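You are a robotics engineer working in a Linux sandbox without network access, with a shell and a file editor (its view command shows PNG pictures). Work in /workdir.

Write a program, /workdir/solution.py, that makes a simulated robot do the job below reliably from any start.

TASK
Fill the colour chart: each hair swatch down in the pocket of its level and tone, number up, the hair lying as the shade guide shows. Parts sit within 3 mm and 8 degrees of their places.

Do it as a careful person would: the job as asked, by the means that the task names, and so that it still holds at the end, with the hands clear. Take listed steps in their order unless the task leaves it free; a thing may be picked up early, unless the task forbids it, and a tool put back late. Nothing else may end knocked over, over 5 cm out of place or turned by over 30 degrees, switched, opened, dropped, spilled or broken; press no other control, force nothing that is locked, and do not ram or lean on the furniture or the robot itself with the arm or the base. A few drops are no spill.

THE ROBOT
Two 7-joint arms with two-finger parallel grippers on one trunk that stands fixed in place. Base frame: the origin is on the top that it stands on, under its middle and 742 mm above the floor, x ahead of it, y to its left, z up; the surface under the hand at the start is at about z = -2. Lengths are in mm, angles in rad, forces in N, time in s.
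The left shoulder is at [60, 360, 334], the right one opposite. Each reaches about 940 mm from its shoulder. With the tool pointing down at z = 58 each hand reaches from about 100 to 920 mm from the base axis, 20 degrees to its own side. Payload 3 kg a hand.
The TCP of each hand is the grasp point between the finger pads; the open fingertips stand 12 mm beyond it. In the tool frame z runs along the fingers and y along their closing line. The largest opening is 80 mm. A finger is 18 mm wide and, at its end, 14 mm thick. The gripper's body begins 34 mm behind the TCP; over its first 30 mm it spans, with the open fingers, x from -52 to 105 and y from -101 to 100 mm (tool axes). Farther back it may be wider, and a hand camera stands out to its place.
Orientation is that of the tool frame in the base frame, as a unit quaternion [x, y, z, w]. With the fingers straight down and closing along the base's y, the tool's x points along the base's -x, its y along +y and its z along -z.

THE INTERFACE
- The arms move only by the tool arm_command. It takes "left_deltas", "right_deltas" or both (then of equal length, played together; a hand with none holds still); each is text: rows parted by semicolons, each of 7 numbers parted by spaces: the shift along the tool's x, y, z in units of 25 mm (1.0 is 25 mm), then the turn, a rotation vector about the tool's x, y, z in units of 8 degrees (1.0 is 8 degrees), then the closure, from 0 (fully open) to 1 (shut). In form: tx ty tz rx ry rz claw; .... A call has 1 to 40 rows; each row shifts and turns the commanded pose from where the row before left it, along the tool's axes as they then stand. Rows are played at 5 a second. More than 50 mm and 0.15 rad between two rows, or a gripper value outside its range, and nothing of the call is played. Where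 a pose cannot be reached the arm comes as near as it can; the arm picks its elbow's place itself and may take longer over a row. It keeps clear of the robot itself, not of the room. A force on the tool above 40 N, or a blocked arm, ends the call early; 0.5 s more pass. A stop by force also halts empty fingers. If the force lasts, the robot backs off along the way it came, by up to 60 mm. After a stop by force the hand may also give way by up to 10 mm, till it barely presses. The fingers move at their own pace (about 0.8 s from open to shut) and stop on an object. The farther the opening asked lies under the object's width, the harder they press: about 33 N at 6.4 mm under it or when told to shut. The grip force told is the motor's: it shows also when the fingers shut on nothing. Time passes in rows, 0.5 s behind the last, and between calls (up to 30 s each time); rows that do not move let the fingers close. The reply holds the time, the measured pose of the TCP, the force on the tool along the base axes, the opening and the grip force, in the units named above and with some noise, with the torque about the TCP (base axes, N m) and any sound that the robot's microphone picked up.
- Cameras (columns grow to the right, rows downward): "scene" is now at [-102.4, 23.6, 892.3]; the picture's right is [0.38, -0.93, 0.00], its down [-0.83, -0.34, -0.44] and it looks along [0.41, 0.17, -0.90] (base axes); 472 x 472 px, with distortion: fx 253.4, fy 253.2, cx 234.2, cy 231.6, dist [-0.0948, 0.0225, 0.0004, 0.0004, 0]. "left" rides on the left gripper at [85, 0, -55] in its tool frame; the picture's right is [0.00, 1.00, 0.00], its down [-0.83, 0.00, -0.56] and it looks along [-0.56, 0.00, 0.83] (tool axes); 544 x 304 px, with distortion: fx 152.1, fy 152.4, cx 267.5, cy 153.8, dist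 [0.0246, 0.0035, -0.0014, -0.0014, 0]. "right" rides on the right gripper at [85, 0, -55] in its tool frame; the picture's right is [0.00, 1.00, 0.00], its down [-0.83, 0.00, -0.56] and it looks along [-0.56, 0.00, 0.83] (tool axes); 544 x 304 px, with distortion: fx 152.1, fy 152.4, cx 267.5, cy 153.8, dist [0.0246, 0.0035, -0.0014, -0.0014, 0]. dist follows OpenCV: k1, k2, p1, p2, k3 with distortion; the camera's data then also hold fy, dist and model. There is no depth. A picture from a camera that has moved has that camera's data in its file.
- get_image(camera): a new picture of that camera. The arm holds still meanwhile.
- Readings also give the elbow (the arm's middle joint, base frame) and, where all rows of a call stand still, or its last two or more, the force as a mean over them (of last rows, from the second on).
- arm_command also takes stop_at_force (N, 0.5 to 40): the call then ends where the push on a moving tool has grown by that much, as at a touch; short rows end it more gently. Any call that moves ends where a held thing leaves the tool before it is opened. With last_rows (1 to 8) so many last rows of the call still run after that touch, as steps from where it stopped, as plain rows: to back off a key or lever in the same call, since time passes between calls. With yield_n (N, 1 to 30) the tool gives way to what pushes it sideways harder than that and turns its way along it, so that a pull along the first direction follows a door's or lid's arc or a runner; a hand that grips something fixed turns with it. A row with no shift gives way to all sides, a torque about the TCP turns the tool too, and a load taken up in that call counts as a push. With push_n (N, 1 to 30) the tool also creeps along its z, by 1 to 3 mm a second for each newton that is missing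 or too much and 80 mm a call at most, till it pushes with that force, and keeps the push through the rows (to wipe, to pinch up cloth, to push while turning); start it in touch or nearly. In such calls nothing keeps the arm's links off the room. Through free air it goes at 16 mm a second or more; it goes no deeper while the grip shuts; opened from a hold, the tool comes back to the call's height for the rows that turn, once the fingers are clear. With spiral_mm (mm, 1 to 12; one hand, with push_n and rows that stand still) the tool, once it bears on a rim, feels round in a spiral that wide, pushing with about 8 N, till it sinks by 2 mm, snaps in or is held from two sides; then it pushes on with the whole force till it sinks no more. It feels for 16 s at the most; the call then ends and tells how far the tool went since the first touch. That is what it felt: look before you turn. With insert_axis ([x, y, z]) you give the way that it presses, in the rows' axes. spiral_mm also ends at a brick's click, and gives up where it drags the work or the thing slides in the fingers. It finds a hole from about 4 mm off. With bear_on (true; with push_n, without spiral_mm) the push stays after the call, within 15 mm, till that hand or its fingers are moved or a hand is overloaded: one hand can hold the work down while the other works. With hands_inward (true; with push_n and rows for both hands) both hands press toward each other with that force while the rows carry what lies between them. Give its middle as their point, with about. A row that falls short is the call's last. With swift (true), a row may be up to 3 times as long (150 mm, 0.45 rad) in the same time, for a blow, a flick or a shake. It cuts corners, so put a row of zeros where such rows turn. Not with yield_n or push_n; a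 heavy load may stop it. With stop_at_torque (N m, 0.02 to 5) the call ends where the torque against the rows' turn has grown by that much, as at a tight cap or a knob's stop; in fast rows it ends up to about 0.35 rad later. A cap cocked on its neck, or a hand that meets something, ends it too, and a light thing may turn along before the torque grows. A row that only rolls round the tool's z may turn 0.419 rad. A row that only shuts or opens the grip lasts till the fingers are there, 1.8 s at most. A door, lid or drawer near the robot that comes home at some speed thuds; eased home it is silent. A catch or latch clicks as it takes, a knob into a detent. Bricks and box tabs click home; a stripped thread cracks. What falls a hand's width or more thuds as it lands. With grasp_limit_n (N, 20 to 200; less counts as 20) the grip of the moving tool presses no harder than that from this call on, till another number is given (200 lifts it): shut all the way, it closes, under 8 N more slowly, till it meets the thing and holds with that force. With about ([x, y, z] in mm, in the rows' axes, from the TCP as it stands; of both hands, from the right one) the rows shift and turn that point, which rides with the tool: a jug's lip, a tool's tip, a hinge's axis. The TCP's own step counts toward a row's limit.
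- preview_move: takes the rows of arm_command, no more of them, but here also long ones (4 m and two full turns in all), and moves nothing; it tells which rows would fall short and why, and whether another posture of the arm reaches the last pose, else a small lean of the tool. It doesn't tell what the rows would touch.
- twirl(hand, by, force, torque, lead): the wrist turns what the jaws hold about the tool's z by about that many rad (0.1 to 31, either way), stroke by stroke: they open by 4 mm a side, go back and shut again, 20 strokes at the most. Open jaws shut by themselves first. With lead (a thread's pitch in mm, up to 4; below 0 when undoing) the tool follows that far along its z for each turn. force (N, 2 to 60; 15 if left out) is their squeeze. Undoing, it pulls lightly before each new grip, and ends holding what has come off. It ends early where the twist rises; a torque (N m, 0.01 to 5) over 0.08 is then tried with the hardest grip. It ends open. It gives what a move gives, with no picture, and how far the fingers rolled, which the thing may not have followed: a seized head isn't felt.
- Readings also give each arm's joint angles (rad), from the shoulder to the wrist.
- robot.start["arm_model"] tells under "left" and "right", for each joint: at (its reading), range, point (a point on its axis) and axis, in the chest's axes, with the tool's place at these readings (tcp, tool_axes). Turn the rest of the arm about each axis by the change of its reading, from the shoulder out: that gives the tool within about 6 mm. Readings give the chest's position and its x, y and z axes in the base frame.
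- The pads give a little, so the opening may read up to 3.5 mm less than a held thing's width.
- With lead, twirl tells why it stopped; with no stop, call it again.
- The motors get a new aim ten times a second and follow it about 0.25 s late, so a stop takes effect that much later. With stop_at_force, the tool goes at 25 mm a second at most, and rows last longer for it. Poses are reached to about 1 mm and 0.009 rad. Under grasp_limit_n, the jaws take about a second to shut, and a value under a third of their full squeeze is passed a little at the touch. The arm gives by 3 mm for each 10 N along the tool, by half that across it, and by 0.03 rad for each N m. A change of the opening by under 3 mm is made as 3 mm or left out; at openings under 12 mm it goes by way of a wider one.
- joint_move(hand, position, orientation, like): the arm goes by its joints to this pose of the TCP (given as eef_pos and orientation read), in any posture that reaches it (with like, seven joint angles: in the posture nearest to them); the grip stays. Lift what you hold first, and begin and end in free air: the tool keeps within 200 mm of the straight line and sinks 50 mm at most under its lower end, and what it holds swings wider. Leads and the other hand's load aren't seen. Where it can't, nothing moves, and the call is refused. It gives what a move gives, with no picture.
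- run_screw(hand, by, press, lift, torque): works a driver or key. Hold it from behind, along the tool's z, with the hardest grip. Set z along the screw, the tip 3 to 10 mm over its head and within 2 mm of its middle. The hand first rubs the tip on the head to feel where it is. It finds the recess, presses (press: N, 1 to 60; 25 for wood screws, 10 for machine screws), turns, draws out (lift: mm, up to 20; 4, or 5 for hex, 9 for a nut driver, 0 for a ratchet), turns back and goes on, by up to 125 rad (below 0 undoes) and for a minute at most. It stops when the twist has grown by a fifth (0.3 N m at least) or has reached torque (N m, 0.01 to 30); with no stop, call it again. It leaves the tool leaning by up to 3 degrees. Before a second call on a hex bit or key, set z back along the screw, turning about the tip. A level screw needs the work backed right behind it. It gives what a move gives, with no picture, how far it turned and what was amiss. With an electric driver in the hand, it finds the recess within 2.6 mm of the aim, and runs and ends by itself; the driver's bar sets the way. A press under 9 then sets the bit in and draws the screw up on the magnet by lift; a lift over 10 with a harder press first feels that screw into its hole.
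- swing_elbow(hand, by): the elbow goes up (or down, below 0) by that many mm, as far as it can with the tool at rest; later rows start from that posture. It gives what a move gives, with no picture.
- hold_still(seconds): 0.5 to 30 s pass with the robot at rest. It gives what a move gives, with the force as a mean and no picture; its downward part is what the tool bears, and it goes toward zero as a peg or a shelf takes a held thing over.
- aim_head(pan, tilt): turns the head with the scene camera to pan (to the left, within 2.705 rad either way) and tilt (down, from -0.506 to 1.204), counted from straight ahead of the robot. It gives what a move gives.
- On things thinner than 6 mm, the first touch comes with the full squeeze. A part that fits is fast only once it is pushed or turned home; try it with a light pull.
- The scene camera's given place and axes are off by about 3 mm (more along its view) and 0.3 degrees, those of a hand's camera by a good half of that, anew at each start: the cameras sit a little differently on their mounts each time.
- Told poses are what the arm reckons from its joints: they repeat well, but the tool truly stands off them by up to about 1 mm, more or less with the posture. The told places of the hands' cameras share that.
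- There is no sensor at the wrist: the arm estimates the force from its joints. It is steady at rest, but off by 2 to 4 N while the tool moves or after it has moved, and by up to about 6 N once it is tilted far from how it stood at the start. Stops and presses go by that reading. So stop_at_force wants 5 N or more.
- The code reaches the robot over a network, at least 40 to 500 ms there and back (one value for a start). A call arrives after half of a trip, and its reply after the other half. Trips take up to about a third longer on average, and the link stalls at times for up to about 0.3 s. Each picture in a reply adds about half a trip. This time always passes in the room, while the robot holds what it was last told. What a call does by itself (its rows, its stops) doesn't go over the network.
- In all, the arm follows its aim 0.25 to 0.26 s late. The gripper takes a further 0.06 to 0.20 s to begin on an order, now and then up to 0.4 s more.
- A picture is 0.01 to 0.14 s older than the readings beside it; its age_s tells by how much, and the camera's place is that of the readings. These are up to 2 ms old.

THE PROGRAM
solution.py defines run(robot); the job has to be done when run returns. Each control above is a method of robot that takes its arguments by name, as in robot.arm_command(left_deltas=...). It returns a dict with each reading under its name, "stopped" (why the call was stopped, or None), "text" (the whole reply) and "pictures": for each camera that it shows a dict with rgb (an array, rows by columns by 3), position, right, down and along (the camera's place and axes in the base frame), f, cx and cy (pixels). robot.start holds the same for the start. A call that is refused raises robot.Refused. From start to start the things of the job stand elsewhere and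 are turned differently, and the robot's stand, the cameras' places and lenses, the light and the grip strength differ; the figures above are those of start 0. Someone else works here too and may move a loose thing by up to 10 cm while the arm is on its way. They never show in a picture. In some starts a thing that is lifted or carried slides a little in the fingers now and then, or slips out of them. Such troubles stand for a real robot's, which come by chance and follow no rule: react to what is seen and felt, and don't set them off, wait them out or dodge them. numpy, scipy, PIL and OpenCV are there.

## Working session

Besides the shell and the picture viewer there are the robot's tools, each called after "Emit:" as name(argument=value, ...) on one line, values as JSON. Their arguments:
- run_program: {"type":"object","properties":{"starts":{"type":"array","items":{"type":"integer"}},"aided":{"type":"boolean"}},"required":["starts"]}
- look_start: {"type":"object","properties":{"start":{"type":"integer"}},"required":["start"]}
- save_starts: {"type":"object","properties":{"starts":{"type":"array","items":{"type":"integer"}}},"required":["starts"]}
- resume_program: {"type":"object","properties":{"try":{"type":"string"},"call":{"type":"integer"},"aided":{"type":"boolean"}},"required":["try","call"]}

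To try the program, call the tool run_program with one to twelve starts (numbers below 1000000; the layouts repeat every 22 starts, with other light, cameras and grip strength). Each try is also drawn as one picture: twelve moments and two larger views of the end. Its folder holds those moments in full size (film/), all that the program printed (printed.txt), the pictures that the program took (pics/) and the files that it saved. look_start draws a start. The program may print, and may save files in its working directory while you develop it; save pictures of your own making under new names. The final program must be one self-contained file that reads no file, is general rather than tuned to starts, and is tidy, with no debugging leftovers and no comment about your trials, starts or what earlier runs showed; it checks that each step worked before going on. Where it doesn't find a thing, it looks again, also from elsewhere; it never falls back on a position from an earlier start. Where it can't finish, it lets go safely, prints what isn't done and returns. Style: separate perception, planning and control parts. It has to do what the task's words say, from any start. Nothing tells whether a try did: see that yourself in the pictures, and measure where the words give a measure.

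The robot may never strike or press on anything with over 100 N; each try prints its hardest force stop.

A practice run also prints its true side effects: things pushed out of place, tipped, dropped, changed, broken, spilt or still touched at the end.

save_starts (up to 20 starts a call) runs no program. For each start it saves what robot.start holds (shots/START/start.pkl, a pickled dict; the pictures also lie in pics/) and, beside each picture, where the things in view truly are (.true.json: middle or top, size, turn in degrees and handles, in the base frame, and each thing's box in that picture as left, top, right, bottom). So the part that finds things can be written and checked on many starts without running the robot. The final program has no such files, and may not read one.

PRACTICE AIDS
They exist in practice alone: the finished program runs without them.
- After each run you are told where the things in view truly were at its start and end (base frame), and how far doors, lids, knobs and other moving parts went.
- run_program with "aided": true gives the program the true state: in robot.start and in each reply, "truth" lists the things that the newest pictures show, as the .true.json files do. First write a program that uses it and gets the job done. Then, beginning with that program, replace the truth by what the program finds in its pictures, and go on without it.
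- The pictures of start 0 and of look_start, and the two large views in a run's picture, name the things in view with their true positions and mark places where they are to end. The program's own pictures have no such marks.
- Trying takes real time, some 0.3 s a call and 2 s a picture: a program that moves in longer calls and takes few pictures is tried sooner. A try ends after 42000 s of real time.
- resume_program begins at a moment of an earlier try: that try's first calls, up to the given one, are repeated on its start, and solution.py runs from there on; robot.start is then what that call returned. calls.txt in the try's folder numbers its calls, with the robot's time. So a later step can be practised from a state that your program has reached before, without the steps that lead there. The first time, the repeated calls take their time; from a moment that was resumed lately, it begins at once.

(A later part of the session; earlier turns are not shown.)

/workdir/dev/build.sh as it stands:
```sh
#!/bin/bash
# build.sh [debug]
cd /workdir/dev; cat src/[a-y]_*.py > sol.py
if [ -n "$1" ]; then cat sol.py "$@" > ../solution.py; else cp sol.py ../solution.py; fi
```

```bash
cd /workdir/dev; ./build.sh; md5sum ../solution.py; wc -l ../solution.py; ls /workdir; ls /workdir/runs 2>/dev/null | tail -20; cat tmp1.py
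```

```text
f4daae22a8c422d242e590d6504539e0  ../solution.py
2231 ../solution.py
dev
pics
runs
shots
solution.py
start0
tmp
021_start2
021_start3
021_start4
021_start5
021_start6
025_start2200
025_start2201
025_start2202
025_start2203
025_start2204
025_start2205
025_start2206
025_start2207
025_start2208
025_start2209
025_start2210
025_start2211
026_start2202
026_start2204
026_start2210
from common import *
import glob,sys
d='/workdir/runs/'+sys.argv[1]
F=[f for f in sorted(glob.glob(d+'/pics/*.png'),key=lambda f:int(f.split('/')[-1].split('_')[0])) if '/000_' not in f]
C=[l.split() for l in open(d+'/calls.txt')];k=0;seq=''
for i,c in enumerate(C):
    if c[3]=='get_image':
        p=loadpic(F[k]);k+=1
        R=np.column_stack([p['right'],p['down'],p['along']])@np.array([[0,1,0],[-.83,0,-.56],[-.56,0,.83]]);tcp=p['position']-R@(85,0,-55)
        if int(sys.argv[2])<=int(c[0])<=int(sys.argv[3]): print(seq,'|',c[0],F[k-1].split('/')[-1][:-4],tcp.round().astype(int).tolist())
        seq=''
    else: seq+=' %s%.1f'%(c[3][0],float(c[1])-float(C[i-1][1])) if c[3][0]=='a' else ' '+c[3][0]
```

```bash
cd /workdir/dev; cat src/d_*.py
```

```text
# ----------------------------------------------------------------------------
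# Control
# ----------------------------------------------------------------------------

MOST_ROWS = 40
SHIFT_UNIT, TURN_UNIT = 25.0, np.radians(8)
TOUCH_FORCE = 8.0
SEATING_FORCE = 12.0
SEAT_TOLERANCE = 1.5
PAD_GIVE = 0.8
LIGHT_GRIP, FULL_GRIP = 20, 200
POSTURE_STEP = 0.3


class Setback(Exception):
    """A step didn't turn out as it should."""


class Hand:
    """One arm with its gripper and its camera."""

    def __init__(self, robot, name, readings):
        self.robot, self.name, self.readings = robot, name, readings
        self.aim = self.tool
        self.opening = FULL_OPENING
        self.mount, self.blur = np.eye(4), 0.8

    def reading(self, key):
        return np.array(self.readings[f"{self.name}_{key}"], float)

    @property
    def tool(self):
        return pose_of(self.reading("eef_pos"), Rotation.from_quat(self.reading("orientation")).as_rotvec())

    @property
    def joints(self):
        return self.reading("joint angles")

    @property
    def width(self):
        return float(self.reading("gripper_width"))

    def look(self):
        view = View(self.robot.get_image(camera=self.name)["pictures"][self.name], self.mount, self.blur)
        view.hide_gripper(self.tool, self.width)
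        return view

    def deltas(self, poses):
        rows = []
        for before, after in zip([self.aim, *poses], poses):
            way, turn = place_of(inverse(before) @ after), turn_between(before, after)
            row = (*way / SHIFT_UNIT, *turn / TURN_UNIT, 1 - self.opening / FULL_OPENING)
            rows.append(" ".join(f"{value:.5f}" for value in row))
        return {f"{self.name}_deltas": "; ".join(rows)}

    def can_follow(self, poses):
        some = np.unique(np.linspace(0, len(poses) - 1, MOST_ROWS).round().astype(int))
        return "fall short" not in self.robot.preview_move(**self.deltas(poses[some]))["text"]

    def follow(self, poses, **options):
        """Move through the poses, one to a row; tells whether nothing stopped the arm."""
        for first in range(0, len(poses), MOST_ROWS):
            part = poses[first:first + MOST_ROWS]
            self.readings.update(self.robot.arm_command(**self.deltas(part), **options))
            if self.readings["stopped"] or "out of reach" in self.readings["text"]:
                self.aim = self.tool
                return False
            self.aim = part[-1]
        return True

    def travel(self, poses):
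        """Follow a route through free air, where the measured pose also tells of the commanded one."""
        arrived = self.follow(poses)
        error = place_of(self.tool) - place_of(self.aim)
        self.aim = moved(self.aim, 0.6 * error) @ pose_of(turn=0.3 * turn_between(self.aim, self.tool))
        return arrived

    def move(self, goal, step=5.0, force=TOUCH_FORCE):
        """Go in a straight line, but stop at a touch."""
        return self.follow(straight_line(self.aim, goal, step), stop_at_force=force)

    def descend(self, goal, last, step=2.0):
        """Come straight down on a pose, in short rows over the last mm; tells whether nothing was met."""
        above = moved(goal, last * UP)
        poses = np.vstack([straight_line(self.aim, above, 5), straight_line(above, goal, step)])
        return self.follow(poses, stop_at_force=TOUCH_FORCE)

    def reach_down(self, goal):
        """Come down beside a swatch; tells whether the fingers got there."""
        return self.descend(goal, BLOCK_HEIGHT) or self.height_over(goal) < 3

    def touch_down(self, goal, doubt):
        """Come down until something bears the tool; tells whether that was within the doubt of the goal's height."""
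        touched = not self.descend(moved(goal, -(doubt + 3) * UP), 2 * doubt + 4, 1.5)
        return touched and abs(self.height_over(goal)) < doubt

    def height_over(self, pose):
        return self.tool[2, 3] - pose[2, 3]

    def seat(self, goal, grasp):
        """Lower the held block into its pocket, feeling for it if need be; tells whether it went in."""
        above = moved(goal, (RIM_HEIGHT + 2) * UP)
        if self.descend(above, 4):
            self.settle(above)
            self.move(moved(self.aim, -(self.height_over(goal) + 3) * UP), 1.6, SEATING_FORCE)
        tolerance = SEAT_TOLERANCE
        if tolerance < self.height_over(goal) < 2 * RIM_HEIGHT and self.holds(grasp):
            self.press([self.aim] * 2, spiral_mm=4)
            if "it sank" in str(self.readings["stopped"]):
                tolerance = RIM_HEIGHT
        return self.height_over(goal) < tolerance and self.holds(grasp)

    def tug(self, way):
        """Pinch what lies between the fingers, draw it along the table and let go of it."""
        opening = self.opening
        self.grip(0, LIGHT_GRIP)
        self.move(moved(self.aim, way), 4.0, SEATING_FORCE)
        self.grip(opening)

    def push(self, way):
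        """Push what lies before the fingers along the table and draw back from it."""
        ahead = RUN_UP * unit(way)
        self.move(moved(self.aim, way + ahead), 4.0)
        self.move(moved(self.aim, -ahead))

    def drag(self, way):
        """Press lightly on what the fingertip touches and take it along."""
        self.press([self.aim] * 3 + list(straight_line(self.aim, moved(self.aim, way), 4.0)))

    def press(self, poses, **options):
        self.follow(poses, push_n=TOUCH_FORCE, insert_axis=(-self.aim[2, :3]).tolist(), **options)
        self.aim = self.tool

    def holds(self, grasp):
        return abs(self.width + PAD_GIVE - grasp.width) < grasp.tolerance

    def rise(self, height):
        return self.follow(straight_line(self.aim, moved(self.aim, height * UP), 12))

    def settle(self, goal):
        """Take out what is left between the measured pose and the goal."""
        for _ in range(3):
            error = place_of(goal) - place_of(self.tool)
            if length(error[:2]) < 0.35:
                break
            self.move(moved(self.aim, error))

    def grip(self, opening, limit=FULL_GRIP):
        self.opening = opening
        self.follow([self.aim], grasp_limit_n=limit)

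    def take_posture(self, joints):
        """Swing the arm into a posture, in steps so small that the tool stays where it is."""
        position, orientation = self.reading("eef_pos").tolist(), self.reading("orientation").tolist()
        change = abs(self.joints - joints).max()
        if change > 0.1:
            with contextlib.suppress(self.robot.Refused):
                for like in np.linspace(self.joints, joints, int(change / POSTURE_STEP) + 2)[1:].tolist():
                    reply = self.robot.joint_move(hand=self.name, position=position, orientation=orientation, like=like)
                    self.readings.update(reply)
                    self.aim = self.tool
```

```bash
cd /workdir/dev; cat src/e_*.py
```

```text
# ----------------------------------------------------------------------------
# The job
# ----------------------------------------------------------------------------

MOST_ROUNDS = 6
MOST_HANDLINGS = 16
CLOSE_LOOK, WIDE_LOOK = 65.0, 160.0


class Job:
    """Finds the chart and the swatches and puts them in one by one, checking each step."""

    def __init__(self, robot):
        self.robot = robot
        readings = dict(robot.start)
        chest = pose_from_axes(readings["chest position"], readings["chest axes"])
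        self.arms = {name: Arm(readings["arm_model"][name], chest) for name in HANDS}
        self.hands = {name: Hand(robot, name, readings) for name in HANDS}
        self.scene = self.planner = None
        self.active = None
        self.held = None
        self.handlings = collections.Counter()

    # Getting about

    def go(self, name, goal, beyond=()):
        """Take a hand to a pose by a clear route, provided that it can go on to the poses beyond."""
        if self.active not in (None, name):
            self.park()
        hand = self.hands[name]
        room = self.planner.room(name, other_joints=self.hands[other_hand(name)].joints)
        ways = routes(room, hand.tool, hand.joints, goal, max(hand.width, hand.opening), self.held)
        for route, postures in itertools.islice(ways, 3):
            tools = np.array([*route, *beyond])
            postures = np.vstack([postures[:-1], room.arm.solve(tools[len(route) - 1:])[0]])
            self.mind_elbow(hand, room, tools, postures)
            if hand.can_follow(tools[1:]):
                break
        else:
            raise Setback("there is no clear way")
        self.active = name
        while len(tools) > len(beyond) + 1:
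            count = np.clip(safe_stretch(room, hand.joints, tools, postures), 1, len(tools) - len(beyond) - 1)
            if not hand.travel(tools[1:count + 1]):
                raise Setback("the arm was stopped on its way")
            tools, postures = tools[count:], postures[count:]
            self.mind_elbow(hand, room, tools, postures)

    @staticmethod
    def mind_elbow(hand, room, tools, postures):
        if safe_stretch(room, hand.joints, tools, postures) < len(tools) - 1:
            hand.take_posture(postures[0])

    def park(self, name=None):
        """Bring a hand, by default the working one, to its rest."""
        name = name or self.active
        if name is not None:
            self.go(name, self.planner.rests[name])
            self.hands[name].take_posture(self.planner.rest_joints[name])
            self.active = None

    # Looking

    def picture(self, name):
        view = self.hands[name].look() if name in HANDS else View(self.robot.get_image(camera=name)["pictures"][name])
        view.hide_balls(POST_BALLS)
        for hand, arm in self.arms.items():
            view.hide_balls(np.vstack([arm.hull(self.hands[hand].joints) + (0, 0, 0, 10), arm.foot]))
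        return view

    def overviews(self):
        yield View(self.robot.start["pictures"]["scene"])
        for pan in (0.0, 0.5, -0.5):
            self.robot.aim_head(pan=pan, tilt=1.1)
            yield self.picture("scene")

    def take_in(self, view):
        """Find the table, the chart and its guide in an overview; tells whether they show."""
        pose = self.scene.chart.pose if self.scene else find_chart_outline(view)
        guide = None if pose is None else find_guide(view, Chart(pose))
        if guide is not None:
            chart = self.scene.chart if self.scene else Chart(pose)
            self.scene = Scene(find_table(view, chart), chart, guide)
            self.planner = Planner(self.arms, self.scene)
        return guide is not None

    def find_scene(self):
        for view in self.overviews():
            self.scene = None
            if self.take_in(view):
                for name in HANDS:
                    with contextlib.suppress(Setback):
                        self.park(name)
                if any([self.study_chart(name) for name in HANDS]) and self.take_in(view):
                    return
        raise Setback("the chart and its guide weren't found")

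    def study_chart(self, name):
        """Locate the chart exactly, read which pocket takes which shade and learn how this hand's camera sits."""
        hand, views = self.hands[name], []
        hand.mount = np.eye(4)
        first = Hand(self.robot, name, self.robot.start)
        hand.mount = find_camera_mount([View(self.robot.start["pictures"][name]), hand.look()], [first.tool, hand.tool])
        for tool in self.planner.chart_outlooks():
            with contextlib.suppress(Setback):
                self.go(name, tool)
                views.append(self.picture(name))
                chart = read_chart(views, self.scene.chart.pose)
                if chart is not None:
                    hand.blur = find_blur(views[-1], chart)
                    lean, chart.pose = find_camera_lean(views[-1], hand.tool, chart)
                    hand.mount = hand.mount @ lean
                    self.scene.chart = chart
                    return True
        return False

    def look_at(self, point, height=CLOSE_LOOK, earlier=()):
        """A picture of a place from nearby, if there is a way there, and the swatches whose numbers it shows."""
        point = np.r_[point[:2], self.scene.chart.floor([point]) + BLOCK_HEIGHT]
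        tools = {name: hand.tool for name, hand in self.hands.items()}
        for name, tool in self.planner.outlooks(point, height, tools, earlier):
            with contextlib.suppress(Setback):
                self.go(name, tool)
                view = self.picture(name)
                return view, self.scene.note(view, point, 170)
        return None, []

    def inspect(self, point):
        """While a swatch is lacking, look at a place from several sides, also for one that doesn't lie number up."""
        views = []
        for _ in range(4):
            if self.scene.lacking():
                views += filter(None, self.look_at(point, CLOSE_LOOK + 10, views)[:1])
        if self.scene.lacking() and len(views) > 2:
            self.scene.note_shape(views, point)

    def recheck(self, swatches):
        """Look at each of these swatches again, and forget those that aren't there."""
        while swatches:
            first, place = swatches[0], block_middle(swatches[0].pose)
            seen = self.look_at(place)[1] if first.shade else []
            if first not in seen:
                self.scene.forget(first)
                self.inspect(place)
            swatches = [swatch for swatch in swatches[1:] if swatch not in seen]

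    def follow_up(self, spots, look):
        """While swatches are lacking, look at the spots that no known one explains, the nearest first."""
        scene = self.scene
        while scene.lacking():
            spots = [spot for spot in spots if not scene.near(spot, 20)]
            if not spots:
                return
            here = place_of(self.hands[self.active].tool if self.active else scene.chart.pose)
            nearest = min(spots, key=lambda spot: length(spot - here))
            look(nearest)
            spots = [spot for spot in spots if length(spot - nearest) > 30]

    def search_near(self, point):
        """Look on the table round a place for lacking swatches; gives the wide picture, if one was taken."""
        view = self.look_at(point, WIDE_LOOK)[0] if self.scene.lacking() else None
        if view:
            for look, spots in itertools.product((self.look_at, self.inspect), self.scene.spots(view)):
                self.follow_up([spot for spot in spots if length(spot - point) < 250], look)
        return view

    def search(self):
        """Look for lacking swatches where something shows from afar, then on the chart, then where little shows."""
        scene = self.scene
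        with contextlib.suppress(Setback):
            self.park()
        views = [self.picture(name) for name in ("scene", *HANDS)]
        whole, partial = (sum(spots, []) for spots in zip(*map(scene.spots, views)))
        for spots, look in ((whole, self.look_at), (partial, self.look_at), (whole, self.inspect)):
            self.follow_up(spots, look)
        on_chart = transform(scene.chart.pose, grid((-105, -22, 61), (-140, -66, 8, 82), [0]))
        tried = []
        for point in on_chart:
            if scene.lacking():
                tried.append(scene.least_seen(views, tried))
                views += filter(None, [self.search_near(tried[-1])])
                self.inspect(point)

    def trace(self, swatch, name):
        """See where a swatch that this hand has just moved has come to lie."""
        expected, swatch.sharpness = swatch.pose, 0.0
        seen = self.scene.note(self.picture(name), block_middle(expected), 30)
        if swatch not in seen or not swatch.lies_at(expected, 2.5, TILTED):
            self.recheck([swatch])
            self.search_near(block_middle(expected))

    # Handling

    def hover(self, move, beyond=()):
        """Stand over the swatch and see exactly where it lies."""
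        hand, swatch, planned = self.hands[move.hand], move.swatch, replace(move.swatch)
        hand.opening = move.grasp.opening
        tool = swatch.pose @ move.grasp.tool
        views = []
        for stand in self.planner.stands_over(move) if swatch.shade else ():
            self.go(move.hand, stand, [moved(tool, LIFT * UP), tool, *beyond])
            view = self.picture(move.hand)
            if swatch in self.scene.note(view, place_of(swatch.pose), 30 if views else 120):
                views.append(view)
            elif legible(view, swatch.pose, 0.05):
                views = []
        if not views:
            views = [self.confirm(swatch)] if swatch.shade else []
            self.go(move.hand, moved(tool, LIFT * UP), [tool, *beyond])
        if views:
            swatch.pose = locate_number(views, swatch.shade, swatch.pose, 0 if swatch.level else LEANING)
        pose = levelled(swatch.pose) @ inverse(levelled(planned.pose)) @ planned.pose
        if swatch.shade != planned.shade or swatch.level < planned.level or not planned.lies_at(pose, 7, 0.15):
            raise Setback(f"{swatch} isn't as it was thought to be")
        swatch.pose = pose

    def confirm(self, swatch):
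        """A picture that shows the swatch where it is believed to lie."""
        view, seen = self.look_at(place_of(swatch.pose))
        if swatch not in seen:
            self.scene.forget(swatch)
            raise Setback(f"{swatch} isn't where it was thought to be")
        return view

    def reach_down(self, move):
        hand, swatch = self.hands[move.hand], move.swatch
        tool = swatch.pose @ move.grasp.tool
        if self.planner.room(move.hand, swatch).finger_slack(tool[None], hand.opening)[0] < -FINGER_MARGIN:
            raise Setback(f"there is no room for the fingers at {swatch}")
        if not hand.reach_down(tool):
            raise Setback(f"the fingers met something at {swatch}")

    def pick(self, move):
        hand, swatch = self.hands[move.hand], move.swatch
        self.reach_down(move)
        hand.grip(0, LIGHT_GRIP if move.grasp.turn else FULL_GRIP)
        if not hand.holds(move.grasp):
            hand.grip(max(move.grasp.opening, min(hand.width + RELEASE_GAP, FULL_OPENING)))
            raise Setback(f"the fingers missed {swatch}")
        self.held = squeezed(inverse(hand.tool) @ swatch.pose, move.grasp)
        self.scene.forget(swatch)
        hand.rise(LIFT)
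        self.check_hold(move)

    def check_hold(self, move):
        if not self.hands[move.hand].holds(move.grasp):
            raise Setback(f"{move.swatch} has slipped")

    def release(self, move, pose, opening, height):
        """Let go of the held swatch, which is then to lie at the pose, rise clear of it and look."""
        hand, swatch = self.hands[move.hand], move.swatch
        hand.grip(opening)
        self.held, swatch.pose = None, pose
        self.scene.swatches.append(swatch)
        hand.rise(height)
        self.trace(swatch, move.hand)

    def insert(self, move):
        scene, hand, shade = self.scene, self.hands[move.hand], move.swatch.shade
        self.hover(move)
        if scene.seated(move.swatch):
            return
        self.pick(move)
        height = LIFT - BOARD_HEIGHT
        for _ in range(2):
            tool = move.target @ inverse(self.held)
            self.go(move.hand, moved(tool, height * UP), [tool])
            self.check_hold(move)
            view = self.picture(move.hand)
            self.held = find_held(view, hand.tool, self.held, shade)
            view.hide_swatch(hand.tool @ self.held)
            pocket = locate_pocket(view, scene.chart, shade, scene.filled())
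            if hand.seat(pocket @ inverse(self.held), move.grasp):
                self.release(move, pocket, BLOCK_WIDTH + RELEASE_GAP, height)
                break
            hand.rise(height)
            self.check_hold(move)
        if shade not in scene.filled():
            raise Setback(f"{move.swatch} didn't go into its pocket")
        # Swatches whose numbers don't show share one count, which begins anew with each filled pocket.
        self.handlings[None] = 0

    def relay(self, move):
        self.hover(move)
        self.pick(move)
        self.lay_down(move)

    def lay_down(self, move):
        hand, tool = self.hands[move.hand], move.target @ inverse(self.held)
        self.go(move.hand, moved(tool, LIFT * UP), [tool])
        hand.touch_down(tool, 4 if move.swatch.level else 10)
        self.release(move, move.target, max(move.grasp.opening, hand.width + RELEASE_GAP), LIFT)

    def slide(self, move):
        hand, swatch = self.hands[move.hand], move.swatch
        way = place_of(move.target) - place_of(swatch.pose)
        self.hover(move, [move.target @ move.grasp.tool])
        start = swatch.pose
        if move.kind != "drag":
            self.reach_down(move)
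        elif not hand.touch_down(start @ move.grasp.tool, 4):
            raise Setback(f"the finger missed {swatch}")
        before = place_of(hand.tool)
        {"tug": hand.tug, "push": hand.push, "drag": hand.drag}[move.kind](way)
        swatch.pose = moved(start, (place_of(hand.tool) - before) * (1, 1, 0))
        hand.rise(LIFT)
        self.trace(swatch, move.hand)
        if any(other.lies_at(start, 15, 0.3) for other in self.scene.swatches):
            raise Setback(f"{swatch} hardly moved")

    def recover(self, move):
        """After a setback: get clear, lay down what is still held, and see how things lie where it happened."""
        scene, hand = self.scene, self.hands[move.hand]
        hand.rise(max(0, scene.chart.table + FINGERTIP + LIFT - hand.aim[2, 3]))
        place = block_middle(move.swatch.pose if self.held is None else hand.tool @ self.held)
        if self.held is None or hand.width > 3:
            self.planner.note_failure(move)
        if self.held is not None:
            self.empty_hand(move, place)
        self.recheck(scene.near(place, 30))
        self.inspect(place)
        self.search_near(place)

    def empty_hand(self, move, place):
        hand = self.hands[move.hand]
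        if hand.width > 3:
            for way in self.planner.lay_downs(move.hand, move.swatch, move.grasp, place)[:30:3]:
                with contextlib.suppress(Setback):
                    if self.held is not None and hand.width > 3:
                        self.lay_down(way)
        self.let_go()

    def let_go(self):
        """Set down right here whatever is still held."""
        if self.held is not None and self.hands[self.active].width > 3:
            hand = self.hands[self.active]
            hand.move(moved(hand.aim, (self.scene.chart.table + FINGERTIP - hand.aim[2, 3]) * UP), 2.5)
            hand.grip(min(hand.width + RELEASE_GAP, FULL_OPENING))
            hand.rise(LIFT)
        self.held = None

    # The whole

    def survey(self):
        """Bring what is known up to date."""
        self.recheck(list(self.scene.swatches))
        if self.scene.lacking():
            self.search()

    def work_off(self):
        """Handle the swatches for as long as there is a way to and none gets lost."""
        scene = self.scene
        lacking = scene.lacking()
        while scene.lacking() <= lacking:
            self.recheck(scene.doubles())
            swatches = [swatch for swatch in scene.swatches if self.handlings[swatch.shade] < MOST_HANDLINGS]
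            move = self.planner.next_move(swatches, self.active)
            if move.kind is None:
                return
            self.handlings[move.swatch.shade] += 1
            try:
                {"insert": self.insert, "relay": self.relay}.get(move.kind, self.slide)(move)
            except Setback as setback:
                print(f"Setback: {setback}.")
                self.recover(move)

    def fill_chart(self):
        self.find_scene()
        self.survey()
        for _ in range(MOST_ROUNDS):
            if self.undone():
                self.work_off()
                self.survey()

    def undone(self):
        return [shade for shade in SHADES if not self.scene or shade not in self.scene.filled()]


def run(robot):
    job = Job(robot)
    for step in (job.fill_chart, job.let_go, job.park):
        try:
            step()
        except Exception as trouble:  # Whatever happens, the hand still lets go and clears away.
            print(f"Stopped: {trouble!r}.")
    print(f"Not in their pockets: {', '.join(job.undone())}." if job.undone() else "All swatches are in their pockets.")
```

```bash
cd /workdir/dev; python3 tmp1.py 025_start2204 325 345; sed -n 328,345p ../runs/025_start2204/calls.txt | cut -c1-200; cat ../runs/025_start2204/printed.txt
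cat > ../solution.py <<'E'
def run(robot):
    print(robot.start["text"])
    print(robot.start["stopped"])
    robot.get_image(camera="left")
    robot.get_image(camera="scene")
E
```

```text
 a4.1 a1.3 p a1.1 | 325 369_left [302, 137, 65]
 p a5.5 | 328 372_left [476, 157, 54]
 p a1.0 | 331 375_left [531, 152, 55]
 a4.5 a1.3 p a1.5 | 336 380_left [467, 151, 75]
 p a2.3 | 339 383_left [271, 156, 53]
 a4.5 a1.4 p a4.5 | 344 389_left [269, 74, 52]
328 535.2 s get_image
329 537.3 s preview_move
330 538.3 s arm_command
331 538.5 s get_image
332 543.0 s arm_command
333 544.3 s arm_command
334 544.7 s preview_move
335 546.2 s arm_command
336 546.3 s get_image
337 548.0 s preview_move
338 550.3 s arm_command
339 550.5 s get_image
340 555.0 s arm_command
341 556.4 s arm_command
342 556.9 s preview_move
343 561.4 s arm_command
344 561.5 s get_image
345 563.9 s preview_move
Setback: the fingers met something at swatch 6.4.
Setback: the fingers met something at swatch 6.6.
Setback: the fingers met something at swatch 6.4.
Setback: the fingers met something at swatch 6.6.
Setback: the fingers met something at swatch 6.4.
Setback: the fingers met something at swatch 6.6.
Setback: the fingers met something at swatch 6.4.
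Setback: the fingers met something at swatch 6.4.
Setback: the fingers met something at swatch 6.6.
Setback: the fingers met something at swatch 6.4.
All swatches are in their pockets.
```

Emit:
resume_program(try="025_start2204", call=332, aided=true)

```text
start 2204: the program ran to its end; ended at 544 s after 2 calls; force stops 0; side effects: none; picture: runs/027_start2204/film.png
truly, at the start (base frame, mm): hair swatch middle [519.0, -273.0, -1.0], turned 116.0 degrees; hair swatch middle [444.0, -196.0, -1.0], turned -47.0 degrees; hair swatch middle [401.0, 339.0, -1.0], turned 28.0 degrees; hair swatch middle [339.0, -255.0, -1.0], turned -1.0 degrees; hair swatch middle [439.0, 241.0, -1.0], turned 58.0 degrees; hair swatch middle [415.0, -291.0, -1.0], turned 32.0 degrees; hair swatch middle [145.0, -14.0, -1.0], turned 63.0 degrees; hair swatch middle [169.0, 113.0, -1.0], turned 19.0 degrees; hair swatch middle [260.0, 292.0, -1.0], turned -52.0 degrees; hair swatch middle [552.0, 148.0, -1.0], turned 84.0 degrees; hair swatch middle [151.0, -93.0, -1.0], turned -55.0 degrees; hair swatch middle [524.0, 234.0, -1.0], turned -66.0 degrees; hair swatch middle [235.0, -221.0, -1.0], turned 145.0 degrees; hair swatch middle [254.0, 168.0, -1.0], turned -128.0 degrees; hair swatch middle [297.0, -416.0, -1.0], turned -166.0 degrees; hair swatch middle [588.0, 299.0, -1.0], turned 72.0 degrees
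truly, at the end (base frame, mm): hair swatch middle [483.0, 42.0, 9.0], turned -92.0 degrees; hair swatch middle [481.0, -4.0, 9.0], turned -91.0 degrees; hair swatch middle [481.0, -50.0, 9.0], turned -92.0 degrees; hair swatch middle [479.0, -96.0, 9.0], turned -91.0 degrees; hair swatch middle [414.0, 44.0, 9.0], turned -92.0 degrees; hair swatch middle [413.0, -2.0, 9.0], turned -92.0 degrees; hair swatch middle [145.0, -14.0, -1.0], turned 63.0 degrees; hair swatch middle [410.0, -95.0, 9.0], turned -91.0 degrees; hair swatch middle [345.0, 46.0, 9.0], turned -91.0 degrees; hair swatch middle [552.0, 148.0, -1.0], turned 84.0 degrees; hair swatch middle [342.0, -46.0, 9.0], turned -91.0 degrees; hair swatch middle [341.0, -92.0, 9.0], turned -92.0 degrees; hair swatch middle [275.0, 47.0, 9.0], turned -92.0 degrees; hair swatch middle [254.0, 168.0, -1.0], turned -128.0 degrees; hair swatch middle [297.0, -416.0, -1.0], turned -166.0 degrees; hair swatch middle [272.0, -91.0, 9.0], turned -91.0 degrees
clock: 543.0
left_eef_pos: [531.3, 150.3, 15.0]
left_orientation: [0.983, -0.054, 0.174, 0.011]
left_ft_force: [-1.3, 1.5, -0.2]
left_wrist_torque: [-0.32, -0.15, -0.06]
left_gripper_width: 32.2
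left_gripper_force: 0.0
left_joint angles: [0.805, 0.639, -0.501, 2.361, -0.915, -0.23, -1.878]
left_elbow: [260.0, 210.1, 544.0]
right_eef_pos: [368.3, -391.2, 493.2]
right_orientation: [0.052, 0.999, 0.003, -0.002]
right_ft_force: [1.2, -0.3, 0.9]
right_wrist_torque: [0.08, 0.11, 0.09]
right_gripper_width: 32.2
right_gripper_force: 0.0
right_joint angles: [-0.087, -0.771, -0.012, 2.342, -0.002, 1.574, 0.007]
right_elbow: [-101.0, -347.1, 618.1]
left joints allow a turn about the tool's z of: [2.443, -6.283]
chest position: [0.1, -0.0, 333.9]
chest axes: [[1.0, 0.0, 0.0], [0.0, 1.0, 0.0], [0.0, 0.0, 1.0]]
head pan, tilt: [-0.12, 1.152]
stopped in row 15 (left hand): the force on the tool changed by as much as was asked; the commanded pose now lies on the row's line, as far along as the tool got
stopped in row 15 (left hand): the force on the tool changed by as much as was asked; the commanded pose now lies on the row's line, as far along as the tool got
```

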